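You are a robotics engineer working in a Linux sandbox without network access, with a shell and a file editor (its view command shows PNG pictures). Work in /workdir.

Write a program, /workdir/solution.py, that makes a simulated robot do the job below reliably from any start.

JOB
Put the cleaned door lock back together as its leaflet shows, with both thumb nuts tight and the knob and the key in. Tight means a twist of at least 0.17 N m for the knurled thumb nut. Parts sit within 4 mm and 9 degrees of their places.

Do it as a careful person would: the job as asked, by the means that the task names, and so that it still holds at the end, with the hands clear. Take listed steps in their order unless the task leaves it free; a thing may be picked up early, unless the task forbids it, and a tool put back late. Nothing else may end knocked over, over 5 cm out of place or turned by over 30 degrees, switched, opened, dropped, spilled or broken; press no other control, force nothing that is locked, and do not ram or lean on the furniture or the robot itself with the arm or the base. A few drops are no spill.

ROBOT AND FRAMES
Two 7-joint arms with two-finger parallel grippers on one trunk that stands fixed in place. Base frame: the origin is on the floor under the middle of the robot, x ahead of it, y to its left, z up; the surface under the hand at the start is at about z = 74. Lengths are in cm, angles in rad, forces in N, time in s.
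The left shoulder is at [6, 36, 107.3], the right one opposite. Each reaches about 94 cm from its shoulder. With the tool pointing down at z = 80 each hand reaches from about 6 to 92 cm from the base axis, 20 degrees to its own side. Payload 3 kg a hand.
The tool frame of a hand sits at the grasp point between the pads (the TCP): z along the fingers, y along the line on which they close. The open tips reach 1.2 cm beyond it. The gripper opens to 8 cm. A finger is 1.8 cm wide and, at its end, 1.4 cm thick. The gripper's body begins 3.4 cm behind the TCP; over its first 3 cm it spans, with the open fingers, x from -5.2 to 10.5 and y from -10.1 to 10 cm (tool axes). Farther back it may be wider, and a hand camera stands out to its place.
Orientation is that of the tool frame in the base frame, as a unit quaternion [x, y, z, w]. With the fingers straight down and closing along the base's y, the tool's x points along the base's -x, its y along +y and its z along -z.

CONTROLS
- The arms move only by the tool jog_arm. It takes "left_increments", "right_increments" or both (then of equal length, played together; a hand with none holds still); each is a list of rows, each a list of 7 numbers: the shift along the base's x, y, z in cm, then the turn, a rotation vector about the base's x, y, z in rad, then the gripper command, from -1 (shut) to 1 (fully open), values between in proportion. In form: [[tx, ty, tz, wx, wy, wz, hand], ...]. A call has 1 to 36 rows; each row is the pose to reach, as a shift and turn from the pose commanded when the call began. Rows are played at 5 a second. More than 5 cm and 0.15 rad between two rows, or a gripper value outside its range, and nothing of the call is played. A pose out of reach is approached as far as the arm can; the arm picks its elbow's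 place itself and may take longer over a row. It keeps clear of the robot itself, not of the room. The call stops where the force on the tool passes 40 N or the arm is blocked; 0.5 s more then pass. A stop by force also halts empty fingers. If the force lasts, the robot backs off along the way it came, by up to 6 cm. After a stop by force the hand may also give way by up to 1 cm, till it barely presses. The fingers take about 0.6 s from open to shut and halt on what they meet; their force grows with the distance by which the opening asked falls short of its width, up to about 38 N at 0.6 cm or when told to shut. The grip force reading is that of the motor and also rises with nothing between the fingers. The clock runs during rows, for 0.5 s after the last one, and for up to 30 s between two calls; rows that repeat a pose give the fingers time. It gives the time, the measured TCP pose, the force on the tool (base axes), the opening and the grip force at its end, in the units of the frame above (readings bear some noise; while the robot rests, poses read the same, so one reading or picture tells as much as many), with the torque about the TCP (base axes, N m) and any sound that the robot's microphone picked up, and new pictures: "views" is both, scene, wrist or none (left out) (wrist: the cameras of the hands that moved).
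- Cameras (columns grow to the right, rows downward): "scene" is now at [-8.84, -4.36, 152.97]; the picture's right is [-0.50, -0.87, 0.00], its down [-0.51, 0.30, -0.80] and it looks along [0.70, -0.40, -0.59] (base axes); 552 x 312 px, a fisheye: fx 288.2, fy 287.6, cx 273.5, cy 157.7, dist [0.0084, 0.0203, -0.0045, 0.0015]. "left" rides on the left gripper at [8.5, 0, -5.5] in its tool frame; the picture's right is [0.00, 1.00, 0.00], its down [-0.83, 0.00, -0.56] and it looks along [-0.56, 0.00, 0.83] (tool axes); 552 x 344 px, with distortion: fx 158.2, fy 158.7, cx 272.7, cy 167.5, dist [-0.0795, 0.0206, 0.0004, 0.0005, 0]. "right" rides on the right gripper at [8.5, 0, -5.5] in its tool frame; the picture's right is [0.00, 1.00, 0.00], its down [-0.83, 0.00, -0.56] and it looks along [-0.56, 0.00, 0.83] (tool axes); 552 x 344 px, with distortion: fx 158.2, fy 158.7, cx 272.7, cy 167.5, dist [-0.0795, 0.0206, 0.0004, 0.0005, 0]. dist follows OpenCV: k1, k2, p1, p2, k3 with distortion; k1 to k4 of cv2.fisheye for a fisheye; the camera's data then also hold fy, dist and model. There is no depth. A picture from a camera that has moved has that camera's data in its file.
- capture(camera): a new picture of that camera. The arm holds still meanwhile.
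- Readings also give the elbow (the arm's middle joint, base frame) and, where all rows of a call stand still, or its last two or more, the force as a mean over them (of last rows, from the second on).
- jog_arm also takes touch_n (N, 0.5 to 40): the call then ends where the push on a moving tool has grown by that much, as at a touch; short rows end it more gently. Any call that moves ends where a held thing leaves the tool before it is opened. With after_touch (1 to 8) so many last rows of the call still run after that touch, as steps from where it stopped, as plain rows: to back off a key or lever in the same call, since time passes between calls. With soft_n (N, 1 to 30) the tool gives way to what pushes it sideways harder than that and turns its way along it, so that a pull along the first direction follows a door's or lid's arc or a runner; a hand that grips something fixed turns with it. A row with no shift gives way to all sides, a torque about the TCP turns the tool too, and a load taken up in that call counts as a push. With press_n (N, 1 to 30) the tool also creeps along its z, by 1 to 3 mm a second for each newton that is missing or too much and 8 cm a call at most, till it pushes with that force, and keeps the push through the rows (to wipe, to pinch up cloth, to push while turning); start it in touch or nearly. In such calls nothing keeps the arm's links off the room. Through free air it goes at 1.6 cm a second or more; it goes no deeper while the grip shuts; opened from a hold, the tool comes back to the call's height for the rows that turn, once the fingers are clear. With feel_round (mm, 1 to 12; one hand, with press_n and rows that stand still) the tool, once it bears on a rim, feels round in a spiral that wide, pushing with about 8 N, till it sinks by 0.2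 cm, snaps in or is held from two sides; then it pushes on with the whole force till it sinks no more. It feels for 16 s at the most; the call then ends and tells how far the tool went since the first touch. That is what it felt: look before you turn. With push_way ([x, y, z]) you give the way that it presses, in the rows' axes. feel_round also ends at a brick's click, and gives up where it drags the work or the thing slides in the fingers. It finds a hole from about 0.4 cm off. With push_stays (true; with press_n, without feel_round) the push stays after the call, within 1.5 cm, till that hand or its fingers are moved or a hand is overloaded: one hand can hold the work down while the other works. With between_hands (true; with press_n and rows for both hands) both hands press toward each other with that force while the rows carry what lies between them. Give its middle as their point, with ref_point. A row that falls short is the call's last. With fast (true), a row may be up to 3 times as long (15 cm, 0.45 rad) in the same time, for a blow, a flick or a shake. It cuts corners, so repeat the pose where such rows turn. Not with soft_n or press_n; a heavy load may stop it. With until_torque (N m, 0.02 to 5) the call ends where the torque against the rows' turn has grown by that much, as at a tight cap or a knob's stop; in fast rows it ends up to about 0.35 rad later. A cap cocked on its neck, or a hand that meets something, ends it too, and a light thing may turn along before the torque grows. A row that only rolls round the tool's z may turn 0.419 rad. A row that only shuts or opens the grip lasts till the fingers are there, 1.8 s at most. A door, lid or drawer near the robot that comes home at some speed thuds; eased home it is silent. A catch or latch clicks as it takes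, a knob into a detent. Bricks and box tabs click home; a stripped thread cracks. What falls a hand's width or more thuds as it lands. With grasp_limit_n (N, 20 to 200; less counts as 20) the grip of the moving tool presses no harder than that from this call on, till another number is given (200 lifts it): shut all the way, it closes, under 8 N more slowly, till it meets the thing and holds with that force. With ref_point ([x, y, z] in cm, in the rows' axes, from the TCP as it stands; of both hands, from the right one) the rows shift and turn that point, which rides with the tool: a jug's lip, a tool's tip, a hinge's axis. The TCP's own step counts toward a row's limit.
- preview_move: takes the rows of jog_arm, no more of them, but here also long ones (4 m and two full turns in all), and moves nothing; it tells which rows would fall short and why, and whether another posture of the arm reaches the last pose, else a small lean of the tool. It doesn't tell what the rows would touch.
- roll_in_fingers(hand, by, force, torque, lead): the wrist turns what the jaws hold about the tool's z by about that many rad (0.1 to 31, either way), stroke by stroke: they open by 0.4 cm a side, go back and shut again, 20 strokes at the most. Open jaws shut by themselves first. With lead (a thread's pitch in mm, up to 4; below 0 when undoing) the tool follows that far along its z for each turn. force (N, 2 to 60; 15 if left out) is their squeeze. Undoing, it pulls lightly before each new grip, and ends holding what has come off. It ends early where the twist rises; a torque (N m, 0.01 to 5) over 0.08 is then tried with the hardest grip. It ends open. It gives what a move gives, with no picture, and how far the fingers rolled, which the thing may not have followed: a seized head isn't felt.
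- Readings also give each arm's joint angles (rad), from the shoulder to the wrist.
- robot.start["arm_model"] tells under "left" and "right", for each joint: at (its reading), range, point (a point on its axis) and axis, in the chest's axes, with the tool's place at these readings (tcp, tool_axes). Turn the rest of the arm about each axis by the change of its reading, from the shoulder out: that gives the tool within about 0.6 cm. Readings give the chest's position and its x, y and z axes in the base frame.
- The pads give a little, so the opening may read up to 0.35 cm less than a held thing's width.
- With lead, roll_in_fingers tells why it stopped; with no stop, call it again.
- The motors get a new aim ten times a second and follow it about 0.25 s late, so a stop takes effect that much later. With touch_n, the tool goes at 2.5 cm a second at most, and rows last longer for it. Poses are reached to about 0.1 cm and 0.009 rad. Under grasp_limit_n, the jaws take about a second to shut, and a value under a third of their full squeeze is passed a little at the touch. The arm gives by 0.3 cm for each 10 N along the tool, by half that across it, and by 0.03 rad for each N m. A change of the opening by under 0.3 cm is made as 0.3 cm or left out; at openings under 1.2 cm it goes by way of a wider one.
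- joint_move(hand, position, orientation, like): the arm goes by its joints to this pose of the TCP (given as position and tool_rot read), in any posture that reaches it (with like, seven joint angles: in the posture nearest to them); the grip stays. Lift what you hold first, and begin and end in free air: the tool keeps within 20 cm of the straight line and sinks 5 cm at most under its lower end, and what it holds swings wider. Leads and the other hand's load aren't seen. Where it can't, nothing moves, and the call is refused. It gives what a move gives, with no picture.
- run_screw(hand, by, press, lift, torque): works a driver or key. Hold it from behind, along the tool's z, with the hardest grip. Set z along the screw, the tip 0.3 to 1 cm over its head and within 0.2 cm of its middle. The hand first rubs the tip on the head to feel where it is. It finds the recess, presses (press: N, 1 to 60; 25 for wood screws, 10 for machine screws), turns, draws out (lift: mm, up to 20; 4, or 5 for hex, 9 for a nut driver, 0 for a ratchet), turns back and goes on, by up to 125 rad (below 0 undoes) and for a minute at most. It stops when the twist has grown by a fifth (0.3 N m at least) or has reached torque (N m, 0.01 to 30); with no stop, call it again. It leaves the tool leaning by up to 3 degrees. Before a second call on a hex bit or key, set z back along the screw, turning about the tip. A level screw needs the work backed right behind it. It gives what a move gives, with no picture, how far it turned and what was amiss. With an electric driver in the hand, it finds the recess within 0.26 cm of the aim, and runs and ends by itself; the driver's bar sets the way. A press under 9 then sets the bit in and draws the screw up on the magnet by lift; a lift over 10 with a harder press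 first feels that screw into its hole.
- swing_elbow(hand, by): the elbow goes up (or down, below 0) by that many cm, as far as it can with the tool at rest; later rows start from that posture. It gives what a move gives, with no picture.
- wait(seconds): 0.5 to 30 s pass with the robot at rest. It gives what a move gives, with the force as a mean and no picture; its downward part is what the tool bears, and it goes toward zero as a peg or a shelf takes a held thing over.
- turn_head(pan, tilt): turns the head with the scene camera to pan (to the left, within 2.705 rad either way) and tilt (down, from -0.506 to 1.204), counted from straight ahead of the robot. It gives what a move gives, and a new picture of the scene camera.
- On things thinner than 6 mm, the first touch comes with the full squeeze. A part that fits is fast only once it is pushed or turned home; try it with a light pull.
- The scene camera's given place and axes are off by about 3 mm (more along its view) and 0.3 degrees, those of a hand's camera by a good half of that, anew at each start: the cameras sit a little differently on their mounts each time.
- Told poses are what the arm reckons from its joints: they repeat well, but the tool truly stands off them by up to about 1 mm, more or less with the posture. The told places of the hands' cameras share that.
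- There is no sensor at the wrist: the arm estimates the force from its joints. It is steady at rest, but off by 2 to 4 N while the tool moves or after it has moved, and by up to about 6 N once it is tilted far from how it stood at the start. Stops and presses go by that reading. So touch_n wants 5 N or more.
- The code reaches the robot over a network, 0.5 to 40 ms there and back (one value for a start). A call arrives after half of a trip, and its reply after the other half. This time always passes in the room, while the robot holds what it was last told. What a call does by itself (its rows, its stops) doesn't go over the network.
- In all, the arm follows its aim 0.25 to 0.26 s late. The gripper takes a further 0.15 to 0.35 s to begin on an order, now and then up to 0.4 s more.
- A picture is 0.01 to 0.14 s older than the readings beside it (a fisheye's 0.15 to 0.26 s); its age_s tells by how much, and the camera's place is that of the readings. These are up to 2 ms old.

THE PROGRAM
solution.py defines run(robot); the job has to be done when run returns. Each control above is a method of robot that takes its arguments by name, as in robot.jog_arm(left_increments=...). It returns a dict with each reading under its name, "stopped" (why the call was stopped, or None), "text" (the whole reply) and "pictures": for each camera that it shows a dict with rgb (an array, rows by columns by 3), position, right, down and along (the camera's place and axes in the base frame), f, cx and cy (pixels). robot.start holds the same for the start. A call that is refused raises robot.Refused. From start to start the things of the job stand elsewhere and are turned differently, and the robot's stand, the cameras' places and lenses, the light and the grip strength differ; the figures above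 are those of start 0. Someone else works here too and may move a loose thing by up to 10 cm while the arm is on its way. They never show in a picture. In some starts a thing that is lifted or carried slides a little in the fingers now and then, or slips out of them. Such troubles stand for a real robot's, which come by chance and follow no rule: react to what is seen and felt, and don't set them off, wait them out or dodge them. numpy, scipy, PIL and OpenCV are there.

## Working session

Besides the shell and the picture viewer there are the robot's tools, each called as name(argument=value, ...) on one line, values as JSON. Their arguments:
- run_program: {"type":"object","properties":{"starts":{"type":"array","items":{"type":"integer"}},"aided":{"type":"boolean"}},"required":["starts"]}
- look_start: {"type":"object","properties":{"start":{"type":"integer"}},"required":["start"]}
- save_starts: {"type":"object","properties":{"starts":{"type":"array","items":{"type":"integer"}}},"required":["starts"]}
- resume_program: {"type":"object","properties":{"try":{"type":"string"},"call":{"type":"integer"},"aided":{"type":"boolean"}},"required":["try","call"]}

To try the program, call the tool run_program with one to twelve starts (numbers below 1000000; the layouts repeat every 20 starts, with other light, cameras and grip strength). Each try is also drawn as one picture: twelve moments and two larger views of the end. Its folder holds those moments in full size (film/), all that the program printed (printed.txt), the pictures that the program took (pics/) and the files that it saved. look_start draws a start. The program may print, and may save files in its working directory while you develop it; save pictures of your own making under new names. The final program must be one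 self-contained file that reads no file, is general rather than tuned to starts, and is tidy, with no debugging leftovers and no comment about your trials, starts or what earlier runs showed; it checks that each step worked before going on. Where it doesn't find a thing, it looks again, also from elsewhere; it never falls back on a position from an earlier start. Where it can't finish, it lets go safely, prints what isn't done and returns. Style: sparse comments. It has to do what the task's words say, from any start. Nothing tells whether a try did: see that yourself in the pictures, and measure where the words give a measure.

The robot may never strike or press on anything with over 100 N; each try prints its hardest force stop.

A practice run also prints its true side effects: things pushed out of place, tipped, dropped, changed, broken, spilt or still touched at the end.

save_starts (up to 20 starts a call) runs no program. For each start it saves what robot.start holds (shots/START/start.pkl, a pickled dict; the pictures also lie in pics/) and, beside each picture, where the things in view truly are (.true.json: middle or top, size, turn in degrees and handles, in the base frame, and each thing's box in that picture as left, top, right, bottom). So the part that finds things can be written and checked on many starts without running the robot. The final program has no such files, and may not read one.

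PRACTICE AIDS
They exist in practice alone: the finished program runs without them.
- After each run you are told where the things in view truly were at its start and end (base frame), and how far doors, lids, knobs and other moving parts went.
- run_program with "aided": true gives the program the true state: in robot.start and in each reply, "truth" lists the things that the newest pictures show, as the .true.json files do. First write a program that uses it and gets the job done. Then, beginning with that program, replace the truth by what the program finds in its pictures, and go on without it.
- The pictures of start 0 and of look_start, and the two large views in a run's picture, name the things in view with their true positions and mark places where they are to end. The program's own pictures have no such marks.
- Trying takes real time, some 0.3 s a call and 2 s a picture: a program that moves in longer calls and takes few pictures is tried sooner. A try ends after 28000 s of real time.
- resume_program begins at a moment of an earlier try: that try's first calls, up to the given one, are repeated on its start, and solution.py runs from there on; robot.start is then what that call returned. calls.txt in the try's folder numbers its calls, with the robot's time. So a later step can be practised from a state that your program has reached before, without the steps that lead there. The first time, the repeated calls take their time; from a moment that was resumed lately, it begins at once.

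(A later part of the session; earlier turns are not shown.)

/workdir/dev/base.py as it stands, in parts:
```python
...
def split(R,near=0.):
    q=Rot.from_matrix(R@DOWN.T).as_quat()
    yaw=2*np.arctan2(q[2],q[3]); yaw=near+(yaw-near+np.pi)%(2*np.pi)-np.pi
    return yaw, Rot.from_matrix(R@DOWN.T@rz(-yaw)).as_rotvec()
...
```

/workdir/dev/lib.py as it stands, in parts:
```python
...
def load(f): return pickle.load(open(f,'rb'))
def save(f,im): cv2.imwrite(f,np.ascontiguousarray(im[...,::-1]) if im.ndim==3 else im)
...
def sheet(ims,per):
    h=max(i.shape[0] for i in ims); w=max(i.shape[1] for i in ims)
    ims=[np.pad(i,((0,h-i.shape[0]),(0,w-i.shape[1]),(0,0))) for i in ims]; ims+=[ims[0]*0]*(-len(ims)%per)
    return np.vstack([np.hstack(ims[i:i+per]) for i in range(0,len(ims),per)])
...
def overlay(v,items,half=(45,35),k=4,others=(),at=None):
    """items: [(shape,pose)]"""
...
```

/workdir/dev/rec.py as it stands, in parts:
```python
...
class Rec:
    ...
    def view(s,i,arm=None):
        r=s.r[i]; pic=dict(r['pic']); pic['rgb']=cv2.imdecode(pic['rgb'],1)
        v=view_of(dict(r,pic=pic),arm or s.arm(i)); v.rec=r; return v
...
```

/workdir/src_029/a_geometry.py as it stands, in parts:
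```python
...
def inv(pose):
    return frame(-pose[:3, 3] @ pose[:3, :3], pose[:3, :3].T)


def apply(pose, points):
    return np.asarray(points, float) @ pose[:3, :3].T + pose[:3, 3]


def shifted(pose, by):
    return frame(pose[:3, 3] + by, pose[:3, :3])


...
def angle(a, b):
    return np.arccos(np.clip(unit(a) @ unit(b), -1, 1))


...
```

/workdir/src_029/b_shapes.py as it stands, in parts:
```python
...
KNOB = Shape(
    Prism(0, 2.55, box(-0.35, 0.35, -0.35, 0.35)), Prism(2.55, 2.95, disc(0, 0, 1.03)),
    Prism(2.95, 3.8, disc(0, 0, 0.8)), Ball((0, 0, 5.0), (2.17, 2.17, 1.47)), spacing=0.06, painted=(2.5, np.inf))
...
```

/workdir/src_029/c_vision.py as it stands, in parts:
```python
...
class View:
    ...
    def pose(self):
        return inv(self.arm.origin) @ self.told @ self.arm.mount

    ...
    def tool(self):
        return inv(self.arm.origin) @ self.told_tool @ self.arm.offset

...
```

```bash
cd /workdir && cat > dev/t_knob.py <<'E'
from rec import *
def m90(a): return (a+45)%90-45
def yaw(p): return np.degrees(np.arctan2(p[1,0],p[0,0]))
D=[]
for f in sorted(g for r in sys.argv[1].split(',') for g in glob.glob(f'runs/{r}*/rec.pkl')):
    R=Rec(f.split('/')[1]); H=[i for i,r in enumerate(R.r) if r['held']=='knob' and 'check_hold' in r['tag']]
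    if not H or not R.r[-1]['parts'][-1][0] is not None: continue
    last=H[-1]; a=last
    while a-1 in H: a-=1
    if not R.r[last]['parts'][7][1]: continue
    def T(i,n):
        t=[t for t in R.r[i]['truth'] if n in t['name'] and 'size' in t]; return (t[0]['yaw']+90-yaw(R.r[i]['origin'])-90 if t else np.nan), (t[0].get('tilt',0) if t else 0)
    o=f"{f[5:8]}/{f.split('start')[1].split('/')[0]:4}"
    g=a-1; o+=f" insp {m90(yaw(R.r[g]['parts'][-1][0])-T(g,'knob')[0]):4.0f} hand"
    for i in range(a,last+1):
        v=R.view(i); o+=f" {m90(yaw(v.tool@R.r[i]['in_hand'])-T(i,'knob')[0]):3.0f}"
    v=R.view(a); rel=inv(v.tool)@v.tool@R.r[a]['in_hand']
    cam=np.degrees(np.arctan2(*(v.eye-(v.tool@rel)[:3,3])[1::-1]))
    o+=f" | seen at {m90(T(a,'knob')[0]-cam):3.0f} lean {np.degrees(angle(v.tool[:3,2],-Z)):2.0f} | before: knob {m90(T(last,'knob')[0]-T(last,'cover')[0]):3.0f}"
    fo=[m90(T(i,'follower')[0]-T(i,'cover')[0]) for i in range(a-25,last+1)]; fo=[x for x in fo if x==x]
    o+=f" fol {fo[-1] if fo else np.nan:3.0f} est {m90(yaw(R.r[last]['parts'][4][0])-yaw(R.r[last]['lock'])):3.0f}"
    e=len(R.r)-1; fo=[x for x in (m90(T(i,'follower')[0]-T(i,'cover')[0]) for i in range(last+1,e+1)) if x==x]
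    o+=f" | after: knob {m90(T(e,'knob')[0]-T(e,'cover')[0]):3.0f} fol {fo[-1] if fo else np.nan:3.0f}  v{a}"
    print(o,flush=True)
    keep=list(range(a-4,last+1)); D.append((f[5:].split('/')[0],a-keep[0],[R.r[i] for i in keep],[T(i,'knob') for i in keep]))
pickle.dump(D,open('tmp/knob.pkl','wb'))
E
python dev/t_knob.py 024,025,026,028; python - <<'E'
import cv2,numpy as np
ims=[cv2.imread(f'/workdir/runs/029_start176/pics/{n}_right.png') for n in (336,341,344,349,354,359,370,372,374)]
cv2.imwrite('/workdir/tmp/o.png',np.vstack([np.hstack(ims[i:i+3]) for i in (0,3,6)]))
E
```

```text
024/63   insp  -29 hand -30 -10 -10 -45 -15 -15 -37 -14 -15 -36 -16 -16 | seen at  -8 lean 25 | before: knob  18 fol   9 est   3 | after: knob  18 fol nan  v349
024/64   insp    3 hand   3   3   3 | seen at  -4 lean  0 | before: knob   0 fol  -1 est   7 | after: knob   0 fol   0  v159
024/65   insp   17 hand  16  16  16 | seen at -20 lean  2 | before: knob -16 fol  -1 est   1 | after: knob  -4 fol  -4  v150
024/66   insp    9 hand   7   3   3 | seen at -35 lean 48 | before: knob  -6 fol   1 est  -6 | after: knob  -6 fol nan  v181
024/67   insp   -8 hand  -9  -9  -9 | seen at  14 lean  2 | before: knob  10 fol  -3 est   3 | after: knob  -2 fol  -1  v159
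024/73   insp   -1 hand  -1  -1  -2 | seen at   0 lean  0 | before: knob   2 fol   0 est   0 | after: knob   1 fol nan  v170
024/74   insp   15 hand  15  16  16 | seen at -17 lean  2 | before: knob -16 fol   1 est  -0 | after: knob  -4 fol  -4  v143
024/79   insp   -1 hand  -1  -1  -1 | seen at   1 lean  0 | before: knob   2 fol  -1 est   1 | after: knob   1 fol   1  v147
025/80   insp    4 hand   5   6   6 | seen at  -8 lean 47 | before: knob -12 fol   1 est -12 | after: knob   0 fol  -1  v166
025/81   insp    4 hand   5   5   5 | seen at  24 lean  0 | before: knob   0 fol   1 est   9 | after: knob  -1 fol  -1  v141
025/88   insp   42 hand  41  11  11 | seen at  40 lean 36 | before: knob  -6 fol  12 est  10 | after: knob   6 fol   6  v158
025/89   insp    0 hand   0  -0  -0 | seen at  -0 lean  0 | before: knob  -1 fol   0 est  -3 | after: knob  -1 fol  -1  v128
025/90   insp    2 hand   2   2   2 | seen at -35 lean  0 | before: knob  -6 fol   0 est  -9 | after: knob  -7 fol nan  v142
025/91   insp   -9 hand  -8  -8  -8 | seen at  22 lean  0 | before: knob   4 fol   0 est  -9 | after: knob   3 fol   3  v173
025/92   insp   18 hand  18  17  17 | seen at  43 lean  0 | before: knob -17 fol   2 est  -0 | after: knob  -5 fol  -4  v141
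025/95   insp   17 hand  17  17  16 | seen at  44 lean  0 | before: knob -18 fol  -2 est  -5 | after: knob  -6 fol  -4  v143
028/131  insp    2 hand   2   2   2 | seen at  26 lean  0 | before: knob  -3 fol   1 est  -1 | after: knob  -3 fol  -2  v195
028/133  insp    5 hand   4   4   4 | seen at  39 lean  0 | before: knob  -5 fol  -2 est  -1 | after: knob  -5 fol  -5  v147
028/137  insp   -0 hand  -0  -2  -2 | seen at -29 lean  0 | before: knob   4 fol   0 est   3 | after: knob   4 fol nan  v141
028/138  insp    4 hand   2   2   2 | seen at  43 lean  0 | before: knob  -4 fol   6 est  -1 | after: knob  -2 fol nan  v154
028/139  insp  -33 hand  -1   0   0 | seen at  13 lean 49 | before: knob   0 fol  -2 est   1 | after: knob   0 fol   0  v195
028/141  insp   -5 hand  -6  -5  -5 | seen at  37 lean  0 | before: knob   6 fol   0 est   2 | after: knob   7 fol   6  v173
028/145  insp   -0 hand  -0   0   0 | seen at  18 lean  0 | before: knob   0 fol   0 est   1 | after: knob   0 fol   0  v176
028/148  insp    2 hand  37   6   6 | seen at   1 lean 47 | before: knob  -5 fol   2 est   2 | after: knob  -5 fol  -4  v146
```

View /workdir/tmp/o.png

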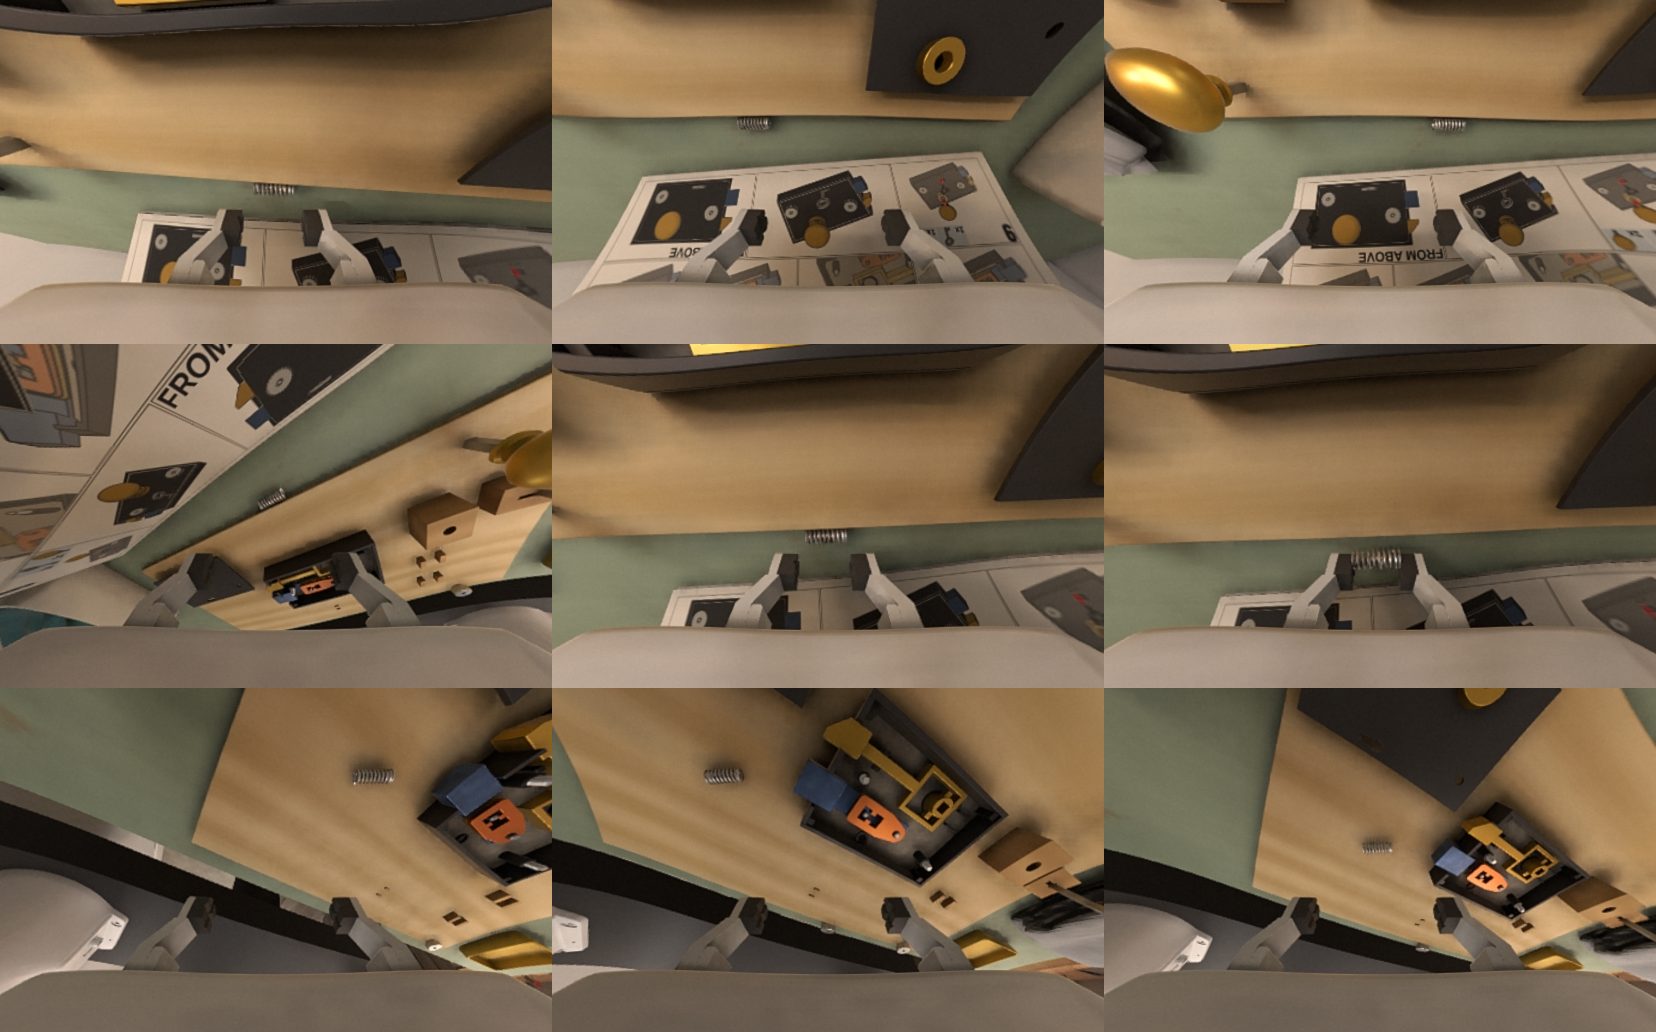

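```bash
cd /workdir && cat > dev/knobdata.py <<'E'
from rec import *
def m90(a): return (a+45)%90-45
def yaw(p): return np.degrees(np.arctan2(p[1,0],p[0,0]))
def knobs():
    for name,a,recs,T in load('tmp/knob.pkl'):
        R=Rec.__new__(Rec); R.r=recs; yield name,a,R,T
E
cat > dev/t_knob2.py <<'E'
from knobdata import *
ims=[]
for name,a,R,T in list(knobs()):
    if name[-2:] not in ('65','74','92','95','67','91','89','41','33'): continue
    for i in range(a+2):
        v=R.view(i); pose=R.r[a-1]['parts'][-1][0] if i<a else v.tool@R.r[i]['in_hand']
        im=overlay(v,[(KNOB,shifted(pose,99*Z))],(18,16),6,at=apply(pose,1.3*Z)); 
        cam=np.degrees(np.arctan2(*(v.eye-pose[:3,3])[1::-1])); cv2.putText(im,f"{name[-3:]} {m90(T[i][0]-cam):.0f} e{m90(yaw(pose)-cam):.0f}",(3,14),0,.5,(255,255,255)); ims.append(im)
save('tmp/o.png',sheet(ims,6))
ims=[cv2.imread(f'/workdir/runs/029_start176/pics/{n}_right.png')[:280,100:450] for n in (401,403,406)]
ims+=[cv2.resize(cv2.imread(f'/workdir/runs/029_start166/pics/{n}_right.png')[130:270,185:360],None,fx=2,fy=2,interpolation=cv2.INTER_CUBIC) for n in (518,522,524)]
cv2.imwrite('tmp/o2.png',np.vstack([np.hstack(ims[:3]),np.hstack(ims[3:])]))
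E
python dev/t_knob2.py
```

```text
[ WARN:0@0.798] global loadsave.cpp:275 findDecoder imread_('/workdir/runs/029_start166/pics/522_right.png'): can't open/read file: check file path/integrity
Traceback (most recent call last):
  File "/workdir/dev/t_knob2.py", line 11, in <module>
    ims+=[cv2.resize(cv2.imread(f'/workdir/runs/029_start166/pics/{n}_right.png')[130:270,185:360],None,fx=2,fy=2,interpolation=cv2.INTER_CUBIC) for n in (518,522,524)]
                     ~~~~~~~~~~~~~~~~~~~~~~~~~~~~~~~~~~~~~~~~~~~~~~~~~~~~~~~~~~~~^^^^^^^^^^^^^^^^^
TypeError: 'NoneType' object is not subscriptable
```

View /workdir/tmp/o.png

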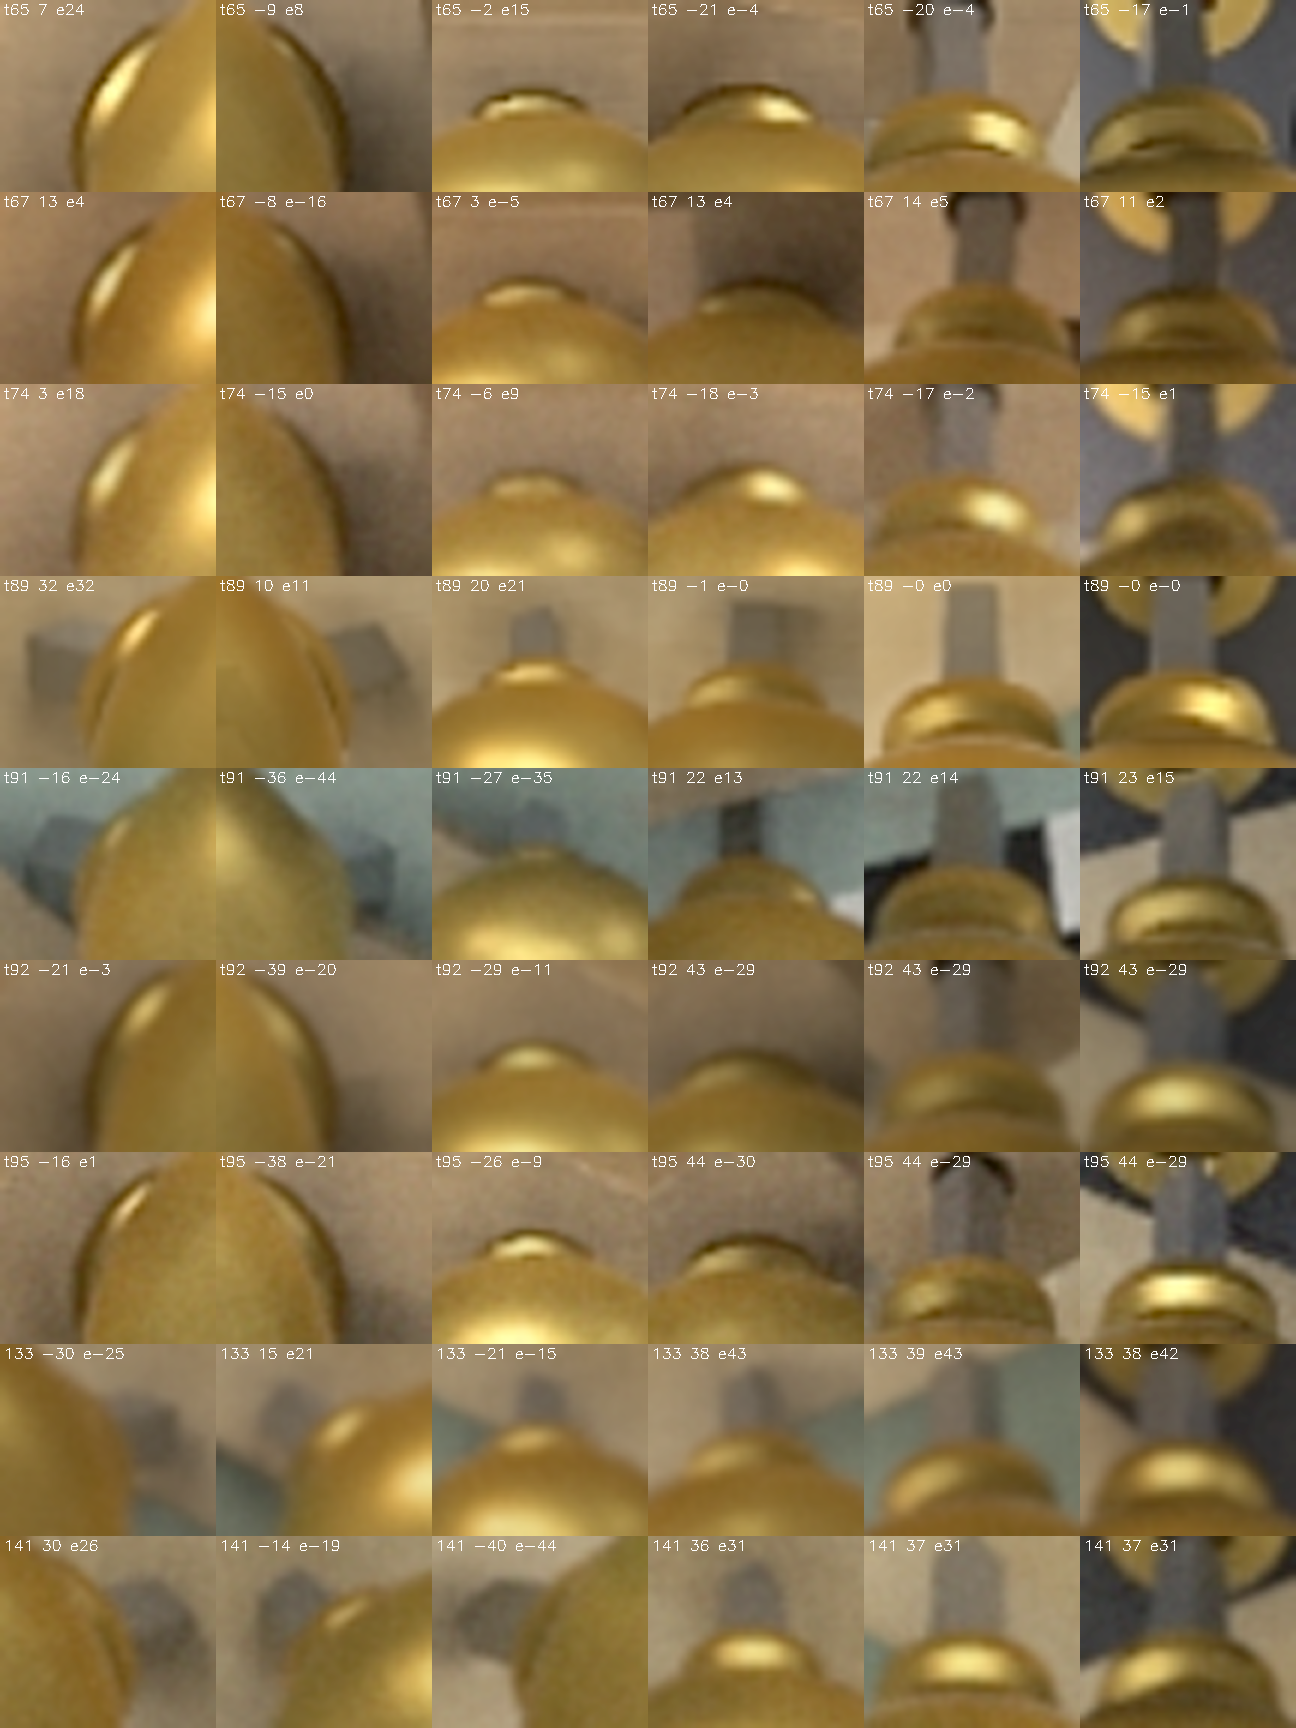

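View /workdir/tmp/o2.png

```text
The path /workdir/tmp/o2.png does not exist. Please provide a valid path.
```

```bash
cd /workdir; ls; ls src; wc -l src/*.py solution.py; cmp solution.py tmp/solution_029.py && echo same; ls runs | tail -15
```

```text
dev
pics
runs
shots
solution.py
src
src_015
src_024
src_025
src_026
src_027
src_028
src_029
start0
tmp
a_geometry.py
b_shapes.py
c_vision.py
c_w_search.py
d_arm.py
e_parts.py
f_scene.py
f_t_planner.py
g_worker.py
h_fitter.py
   302 src/a_geometry.py
    65 src/b_shapes.py
   218 src/c_vision.py
    72 src/c_w_search.py
   195 src/d_arm.py
   166 src/e_parts.py
   293 src/f_scene.py
   218 src/f_t_planner.py
   182 src/g_worker.py
   434 src/h_fitter.py
  2145 solution.py
  4290 total
same
028_start139
028_start141
028_start145
028_start146
028_start148
029_start160
029_start163
029_start165
029_start166
029_start168
029_start170
029_start171
029_start174
029_start176
029_start177
```

```bash
cd /workdir; cat src/h_fitter.py
```

```text
# Doubts about a held part, in the tool's axes.
IN_FINGERS = np.array([0.03, 0.01, 0.003, 0.002, 0.004, 0.002])
ROUND_IN_FINGERS = {COVER: np.array([0.03, 0.01, 0.003, 0.004, 0.004, 0.015]),
                    KEY: np.array([0.03, 0.01, 0.003, 0.01, 0.004, 0.02]),
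                    KNOB_STEM: np.array([0.02, 0.02, 0.03, 0.015, 0.01, 0.03])}
EDGEWISE = np.array([0.05, 0.01, 0.05, 0.03, 0.05, 0.04])
SLIDING = np.array([0.03, 0.01, 0.2, 0.003, 0.1, 0.003])
ALONG_TABLE = np.array([0.1, 0.1, 1e-5, 1e-5, 1e-5, 0.01])
PADS = 0.35 * Z

# Where to try a part that doesn't go in: how far ahead and aside of the hand's camera, and how many degrees turned.
TRIES = [(0, 0, 0), (0.1, 0, 0), (-0.1, 0, 0), (0, 0.09, 0), (0, -0.09, 0), (0.2, 0, 0), (-0.2, 0, 0)]
BOLT_TRIES = [(0, 0, 0), (0, 0.06, 0), (0, -0.06, 0), (0, 0.12, 0), (0, -0.12, 0),
              (0.15, 0.03, 0), (-0.15, -0.03, 0), (0, 0.18, 0), (0, -0.18, 0)]
FELT_TRIES = [(0, 0, 0), (0, 0, 0), (0, 0, 1.2), (0, 0, -1.2)]
KNOB_TURNS = [(0, 0, by) for by in (0, 12, -12, -24, 24, 36, -36, -46, 46, 0)]
KEY_TAPS = [(0, 0, by) for by in (4, -4, -8, 8, 12, -12, 0)] + sorted(
    ((0.13 * i, 0.12 * j, 0) for i in range(-3, 4) for j in range(-2, 3) if 0 < abs(i) + abs(j) < 4),
    key=lambda tap: np.hypot(tap[0], 1.6 * tap[1]))
FELT_IN = (COVER, KEY, KNOB)

# The studs' lead in mm, the turn in rad that takes a nut down, and one that shows that it hasn't caught.
LEAD, THREAD, SPINNING = 1.0, 35, 60


def plumb(tool):
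    """The tool's axes, in its own frame, pitched so that z points down."""
    return turn(Y * np.arctan2(-tool[2, 0], -tool[2, 2]))


class Fitter(Worker):
    """Puts the parts in. gripped is the held part's pose in the tool frame, and in_hand the same as last seen."""

    def __init__(self, robot):
        super().__init__(robot)
        self.planner = Planner(self.scene, self.right, self.left)
        self.gripped = self.lifted = None

    @property
    def edgewise(self):
        """Whether the key is held across its bow, about which it can swing."""
        return self.held.shape is KEY and abs(self.gripped[1, 0]) > 0.7

    def grip(self, move):
        self.use(move.arm)
        arm, part, grip = move.arm, move.part, move.grip
        self.travel(move.pose @ grip.tool @ frame(-2.2 * Z), move.opening)
        play = ALONG_TABLE / (10 if part.shape is SPRING else 1)
        pose, support = fit(part.shape, move.pose, [arm.look()], play, others=self.scene.blockers(part))
        part.sure = False
        if support < 0.12 or part.apart(pose, move.pose) > 0.5:
            raise Trouble(f"the {part.name} isn't where it was")
        tool = pose @ grip.tool
        arm.settle(tool @ frame(-2.2 * Z), 0.08)
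        bias = np.clip((arm.aim - arm.pose)[:3, 3], -0.15, 0.15) * [1, 1, 0]
        way = [shifted(tool @ frame(-back * Z), bias) for back in (1.8, 1.5, 1.2, 0.95, 0.75, 0.55, 0.4, 0.25, 0.12, 0)]
        arm.follow(way, touch_n=7)
        if np.abs((inv(tool) @ arm.pose)[:3, 3]).max() > 0.35:
            raise Trouble(f"the fingers didn't get down to the {part.name}")
        arm.set_opening(0)
        if not -0.45 < arm.width - grip.width < 0.3 or arm.width < 0.2:
            raise Trouble(f"the grip on the {part.name} failed")
        self.gripped = self.in_hand = frame((inv(arm.pose) @ tool)[:3, 3] * [1, 0, 1]) @ inv(grip.holding)

    def step(self, tool, step, force=7):
        """Takes the held part straight to a pose of the tool, or to a touch on the way; tells whether it touched."""
        stop = self.arm.move(tool, step, touch_n=force)
        if self.arm.width < 0.2 or "left the tool" in (stop or ""):
            raise Trouble(f"the {self.held.name} slipped out")
        return bool(stop)

    def lift(self, part):
        self.held, part.rolled = part, 0.0
        sunk = -self.scene.heights(part).gap(apply(part.pose, part.shape.skin), 0.3)
        if self.step(shifted(self.arm.aim, Z * max(1.6, sunk + 0.3)), 0.3, 15):
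            raise Trouble(f"the {part.name} is caught")
        self.lifted = self.arm.aim
        self.check_hold()

    def erect(self):
        hanging, way = self.planner.raising(self.in_hand, self.scene.heights(self.held))
        if way is None:
            raise Trouble("there is no room to raise the key")
        self.travel(way[0])
        stop = self.arm.follow(way)
        self.gripped = self.in_hand = hanging
        if stop or self.step(shifted(way[-1], 3 * Z), 1, 15):
            raise Trouble("the key can't be raised")
        self.lifted = self.arm.aim
        self.check_hold()

    def in_fingers(self, view, shape, guess, play=None, reaches=(3, 2, 1.5, 1.5)):
        """Fits the held part, or a piece of it, in a view; returns its pose in the tool frame and the support."""
        tool = view.tool
        if play is None:
            play = EDGEWISE if self.edgewise else ROUND_IN_FINGERS.get(shape, IN_FINGERS)
        whole = [] if shape is self.held.shape else [(self.held.shape, tool @ guess)]
        axes, pinched = tool[:3, :3] @ plumb(tool), apply(inv(guess), PADS)
        pose, support = fit(shape, tool @ guess, [view], play, axes, whole, reaches, pinched)
        return inv(tool) @ pose, support

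    def turned(self, degrees):
        return twisted(self.gripped, np.r_[0, 0, 0, rad(degrees)], PADS)

    def check_hold(self, over_lock=False):
        """Finds the held part in a new picture, which it returns.

        Thin parts are hard to make out against the dark lock, and the spring's coils would pass for a slide.
        """
        part, shape, view = self.held, self.held.shape, self.arm.look()
        if (shape is KNOB or self.edgewise) and not over_lock:
            self.square_up(view)
        guesses = [self.turned(Z * yaw) for yaw in ((0, 2, -2, 4, -4) if shape is COVER else (0,))]
        if shape in BOLTS:
            guesses += [shifted(self.gripped, along * X) for along in (-0.24, -0.12, 0.12)]
        self.in_hand, support = max((self.in_fingers(view, shape, guess) for guess in guesses), key=SCORE)
        if shape is SPRING:
            return view
        slides = [shifted(self.gripped, down * plumb(view.tool)[:, 2]) for down in (0, 0.5)]
        slides += [self.turned(Y * pitch) for pitch in (10, -10, 22, -22)]
        fits = [self.in_fingers(view, shape, slide, SLIDING, (6, 4, 3, 2, 1.5, 1.5)) for slide in slides]
        pinched = apply(inv(self.gripped), PADS)
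        downward = [found for found in fits if apply(found[0], pinched)[2] > PADS[2] - 0.15]
        slid, better = max(downward, key=SCORE, default=(None, 0))
        margin = 0.22 if part.tall and over_lock else 0.12
        if better > max(support, 0.23) + margin and part.apart(slid, self.gripped) > 0.35:
            pivot = np.linalg.norm(twist_between(self.gripped, slid)[3:])
            self.gripped = self.in_hand = slid
            if pivot > rad(16) or shape is NUT:
                raise Trouble(f"the {part.name} has slid in the fingers")
        elif max(support, better) < 0.18:
            raise Trouble(f"the {part.name} is not in the fingers as it was taken")
        return view

    def square_up(self, view):
        """Finds the lean and heading of a part that is held by a round head, which may turn in the fingers."""
        stem, headings, least, lead = (KEY, [0], 0.3, 0) if self.edgewise else (KNOB_STEM, (0, 22, -22, 45), 0.5, 0.14)
        guesses = [self.turned((roll, pitch, 0)) @ frame(axes=turn(Z * rad(heading)))
                   for roll in (0, 3, -3, 6, -6, 9, -9) for pitch in (0, 6, -6, 12, -12) for heading in headings]
        fits = [self.in_fingers(view, stem, guess, reaches=(2.5, 1.5, 1.5)) for guess in guesses]
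        pose, support = max(fits, key=lambda found: found[1] - 0.1 * self.held.apart(found[0], self.gripped))
        if support >= max(least, fits[0][1] + lead):
            self.gripped = pose

    def check_case(self, view):
        """Follows the case in a view past the held part."""
        scene, part = self.scene, self.held
        others = scene.things(part)[1:] + [(part.shape, view.tool @ self.in_hand)]
        lock, support = fit(CASE, scene.lock, [view], ALONG_TABLE / 5, others=others, reaches=(2.5, 1.5, 1.5))
        if support < 0.3 and part.shape is not COVER:
            lock, support = fit(CASE, scene.lock, [view], LEVEL, others=others, reaches=(8, 5, 3, 2, 1.5))
        if support > 0.25:
            scene.move_lock(lock)
        elif part.shape is not COVER:
            self.case_lost = True
            raise Trouble("the case isn't where it was")

    def target(self, part):
        """A part's place, suited to how its neighbours lie."""
        scene = self.scene
        place, follower = scene.place(part), scene.named("follower")
        if part.shape is KNOB:
            return place @ frame(axes=turn(Z * twist_between(place, follower.nearest(follower.pose, place))[5] / 2))
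        return place

    def insert(self, part, in_lock):
        """Sets the held part in at its place in the lock or in its holder."""
        arm, shape = self.arm, part.shape
        depth = 0.35 + (part.entry - part.place[2, 3] if in_lock else HOLDERS.high[2] - part.stand[2, 3])
        seat, leeway = {NUT: (0.37, 0.85), SPRING: (-0.12, 0.42)}.get(shape, (-0.12, 0.9 if part.tall else 0.35))

        def tool_at(height, ahead=0, aside=0, yaw=0, along=0):
            place = self.target(part) if in_lock else part.stand
            tool = place @ frame((along, 0, height), turn(Z * rad(yaw))) @ inv(self.in_hand)
            return shifted(tool, unit(np.cross(tool[:3, 1], -Z)) * ahead + tool[:3, 1] * aside)

        def aim():
            view = self.check_hold(over_lock=True)
            if in_lock:
                self.check_case(view)

        tries = FELT_TRIES if shape in FELT_IN else BOLT_TRIES if shape in BOLTS else TRIES
        short = -0.45 * (shape is SPRING)
        for attempt, offset in enumerate(tries):
            if attempt and part.tall:
                self.travel(self.lifted)
                self.check_hold()
            if not attempt or part.tall:
                self.travel(tool_at(max(depth + 0.7, 3.2), along=short))
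                aim()
                self.step(tool_at(depth, along=short), 0.3)
            aim()
            arm.settle(tool_at(depth, *offset, along=short))
            above = arm.aim
            if shape is SPRING:
                # With one end brought against the case's wall, the other is clear of the latch.
                arm.follow([shifted(above, self.scene.lock[:3, 0] * (along - short))
                            for along in (-0.2, 0, 0.15, 0.28, 0.28, 0.15, 0.07)])
            if self.lower(part, tool_at(seat)[2, 3], leeway - seat):
                return
            if shape is SPRING:
                self.step(shifted(arm.aim, 2.5 * Z), 0.4, 20)
                break
            self.step(shifted(arm.aim, Z * (above - arm.aim)[2, 3]), 0.4, 20)
        raise Trouble(f"the {part.name} doesn't go in")

    def lower(self, part, floor, leeway):
        """Lowers the tool toward a height, feeling for the way past edges; tells whether it came within leeway."""
        arm = self.arm
        for _ in range(4):
            self.step(shifted(arm.aim, Z * (floor - arm.aim[2, 3])), 0.09, 9)
            if arm.pose[2, 3] < floor + leeway:
                if part.shape is COVER:
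                    self.rock(floor - 0.2)
                return True
            if self.edgewise:
                sank = self.work_in(KEY_TAPS)
            else:
                sank = part.shape is KNOB and self.work_in(KNOB_TURNS) or part.shape in FELT_IN and self.feel_in()
            if not sank:
                break
        return False

    def feel_in(self):
        """Rubs the held part round on what it bears on; tells whether it sank."""
        arm, level = self.arm, self.arm.pose[2, 3]
        arm.follow([arm.aim] * 2, press_n=8, feel_round=6, push_way=[0, 0, -1])
        arm.commanded = arm.told
        return arm.pose[2, 3] < level - 0.15

    def work_in(self, tries):
        """If the held part's tip stands on the rim of its hole, turns it or taps round; tells whether it sank."""
        arm, heights = self.arm, self.scene.heights(self.held)
        start, tip = arm.aim, (arm.pose @ self.in_hand)[:3, 3]
        if not 1.3 < tip[2] < 2.9 or np.linalg.norm((tip - self.scene.place(self.held)[:3, 3])[:2]) > 1:
            return False
        for ahead, aside, by in tries:
            tool = twisted(start, np.r_[start[:3, :2] @ (-ahead, aside) - 0.3 * Z, Z * rad(by)], tip)
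            if heights.room(tool, arm.width, 0.1) > 0:
                if ahead or aside:
                    arm.follow([shifted(pose, 0.7 * Z) for pose in (arm.aim, arm.aim, tool, tool)])
                arm.move(tool, 0.25)
                if arm.pose[2, 3] < start[2, 3] - 0.15:
                    return True
        return False

    def rock(self, floor):
        """Presses the cover down and turns it a little each way, so that no corner stays on the rim."""
        arm = self.arm
        phases = np.linspace(0, 3 * np.pi, 25)[1:]
        twists = np.c_[0.12 * np.sin(2 * phases), 0.12 * np.sin(3 * phases),
                       (floor - arm.aim[2, 3]) * ramp(phases, -1, np.pi), np.outer(rad(1.5) * np.sin(phases), Z)]
        arm.follow([twisted(arm.aim, twist, self.scene.lock[:3, 3]) for twist in twists])

    def set_down(self, goal):
        tool = goal @ inv(self.in_hand)
        self.travel(shifted(tool, 1.2 * Z))
        self.step(tool, 0.1, 6)

    def let_go(self, part, slack):
        arm = self.arm
        part.pose, self.held = arm.pose @ self.in_hand, None
        arm.set_opening(max(1.5, arm.width + 0.1 + 2 * slack))
        arm.move(arm.aim @ frame(-2.5 * Z), step=0.5, rest=0)

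    def tighten(self, nut):
        """Runs the nut down its stud till it resists for good, and turns it tight; tells whether it is."""
        self.held, resisted = None, False
        for _ in range(10):
            stop, rolled = self.arm.roll(by=30, torque=0.25 if nut.rolled < 0.85 * THREAD else 0.15, lead=LEAD)
            nut.rolled += rolled
            if stop and "torque" not in stop or nut.rolled > SPINNING and rolled > 11:
                return False
            if stop and resisted and rolled < 0.4 or nut.rolled > 1.3 * THREAD and rolled < 11:
                return self.bear_down(nut)
            resisted = bool(stop)
        return False

    def bear_down(self, nut, stroke=1.3):
        """Turns the nut on with the fingertips pressed on its top, which twists it harder than the jaws can.

        Tells whether it did so with the nut down on the cover.
        """
        arm = self.arm
        arm.move(shifted(arm.aim, 2.2 * Z), 0.5)
        under = frame(np.r_[arm.pose[:2, 3], nut.place[2, 3]])
        under, _ = fit(NUT, under, [arm.look()], ALONG_TABLE, others=self.scene.blockers(nut))
        back = turn(Z * min(0, arm.limits[6, 1] - 0.2 - stroke - arm.joints[6]))
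        top = frame(apply(under, Z * (NUT.high[2] + TIPS)), aligning(arm.aim[:3, 2], -Z) @ arm.aim[:3, :3] @ back)
        arm.set_opening(1.3)
        arm.settle(shifted(top, 0.8 * Z))
        done = not arm.move(shifted(arm.aim, -1.9 * Z), 0.25) and arm.pose[2, 3] < top[2, 3] + 0.2 and arm.force[2] > 14
        done = done and not arm.move(arm.aim @ frame(axes=turn(Z * stroke)))
        arm.move(shifted(arm.aim, Z * (top[2, 3] + 0.8 - arm.aim[2, 3])), 0.5, rest=0)
        self.in_hand = inv(arm.pose) @ under
        return done

    def verify(self, part):
        """Looks whether the part sits in its place, and how the others do; in doubt, again from other sides."""
        scene, views, taken, amiss = self.scene, [], [], [part]
        shut = part.shape is COVER or scene.named("cover").fitted
        others = [other for other in scene.parts if other.fitted and other is not part and (other.tall or not shut)]
        for _ in range(2):
            centre = apply(scene.place(amiss[0]), amiss[0].shape.centre)
            views += self.look_round(centre, apply(scene.lock, CASE.corners), taken)
            self.case_lost = not scene.follow_lock(views)
            if not self.case_lost:
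                amiss = [one for one in (*others, part)
                         if not scene.check_seat(one, views) and (one.tall or one is part)]
            if not amiss:
                break
        for one in amiss:
            one.fitted = one.fitted and one is part
        return part not in amiss

    def draw_latch(self, look):
        """Slides the latch out to its place if it lies so far in that the spring has no room behind it."""
        scene, arm, latch = self.scene, self.right, self.scene.named("latch")
        if look:
            self.verify(latch)
        move = (inv(scene.place(latch)) @ latch.pose)[0, 3] > 0.17 and self.planner.fetching(latch, [], True)
        if move and move.goal is None:
            latch.pose = scene.place(latch)
            self.grip(move)
            arm.settle(shifted(arm.aim, (latch.pose - arm.pose @ self.in_hand)[:3, 3] * [1, 1, 0]))
            self.let_go(latch, 0.22)
            self.verify(latch)

    def carry_out(self, move):
        part = move.part
        off = np.abs(move.pose - self.scene.place(part))[:3, 3]
        on_stud = 0 < part.rolled < SPINNING and np.all(off < [0.4, 0.4, 0.9])
        self.grip(move)
        part.astray = move.goal is None
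        if not on_stud:
            self.lift(part)
        if move.goal is None:
            if part.shape is KEY and self.edgewise:
                self.erect()
            if not on_stud:
                self.insert(part, True)
            fast = part.shape is not NUT or self.tighten(part)
            self.let_go(part, 0.22 + 0.6 * (part.entry > 2.3))
            part.fitted = self.verify(part) and fast
        elif move.goal is part.stand:
            self.insert(part, False)
            self.let_go(part, 0.8)
        else:
            self.set_down(move.goal)
            self.let_go(part, 0.5)

    def put_back(self, part):
        part.pose = self.arm.pose @ self.in_hand
        if part.tall and part.pose[2, 2] > 0.5:
            with trying():
                self.insert(part, False)
                return self.let_go(part, 0.8)
        if self.arm.width > 0.2:
            self.set_down(self.planner.putting_down(part, self.in_hand, self.arm))
            self.let_go(part, 0.6)

    def recover(self):
        """Lays down what the hand still holds, and gets the hand clear."""
        arm, part = self.arm, self.held
        for _ in range(2):
            if self.held is not None:
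                arm.set_opening(0)
            if self.held is not None and arm.width > 0.2:
                with trying():
                    self.put_back(part)
        if self.held is not None:
            pose = arm.pose @ self.in_hand
            if arm.width > 0.2:
                arm.move(shifted(arm.aim, -Z * (pose[2, 3] + 2)), 0.3, touch_n=6)
            part.pose, part.astray, self.held = shifted(pose, Z * (RIM * part.tall - pose[2, 3])), True, None
        if arm.aim[2, 3] < TALLEST or arm.opening == 0:
            arm.set_opening(max(arm.opening, arm.width + 0.6 * (arm.width > 0.2)))
            arm.move(arm.aim @ frame(-2.5 * Z), step=0.5)
        if arm.cramped:
            with trying():
                self.unfold()

    def advance(self, part):
        """Does the next thing that brings a part nearer to its place."""
        if not self.right.calibrated:
            self.begin()
        if self.case_lost:
            self.survey()
        for other in self.scene.loose:
            if not other.sure and (other.astray or other is part):
                self.find(other)
        if part.astray and part.shape is not NUT and self.scene.sits(part, part.pose):
            part.fitted = True
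            return
        if part.shape is SPRING:
            self.draw_latch(look=part.astray)
        move = self.planner.next_move(part)
        if not move.part.sure:
            return self.find(move.part)
        try:
            self.carry_out(move)
        except Trouble:
            self.planner.distrust(move)
            raise

    def install(self, part):
        for _ in range(14):
            try:
                self.advance(part)
            except (Trouble, ValueError) as trouble:
                print(trouble)
                part.sure = False
                self.recover()
            if part.fitted:
                return
        raise Trouble(f"giving up on the {part.name}")

    def withdraw(self):
        for _ in range(2):
            with trying():
                return self.park(self.arm)


def run(robot):
    fitter = Fitter(robot)
    scene = fitter.scene
    with trying():
        for _ in range(len(scene.parts) + 2):
            if scene.loose:
                fitter.install(scene.loose[0])
    fitter.withdraw()
    print(f"Not done: {', '.join(part.name for part in scene.loose)}." if scene.loose else "The lock is together.")
```

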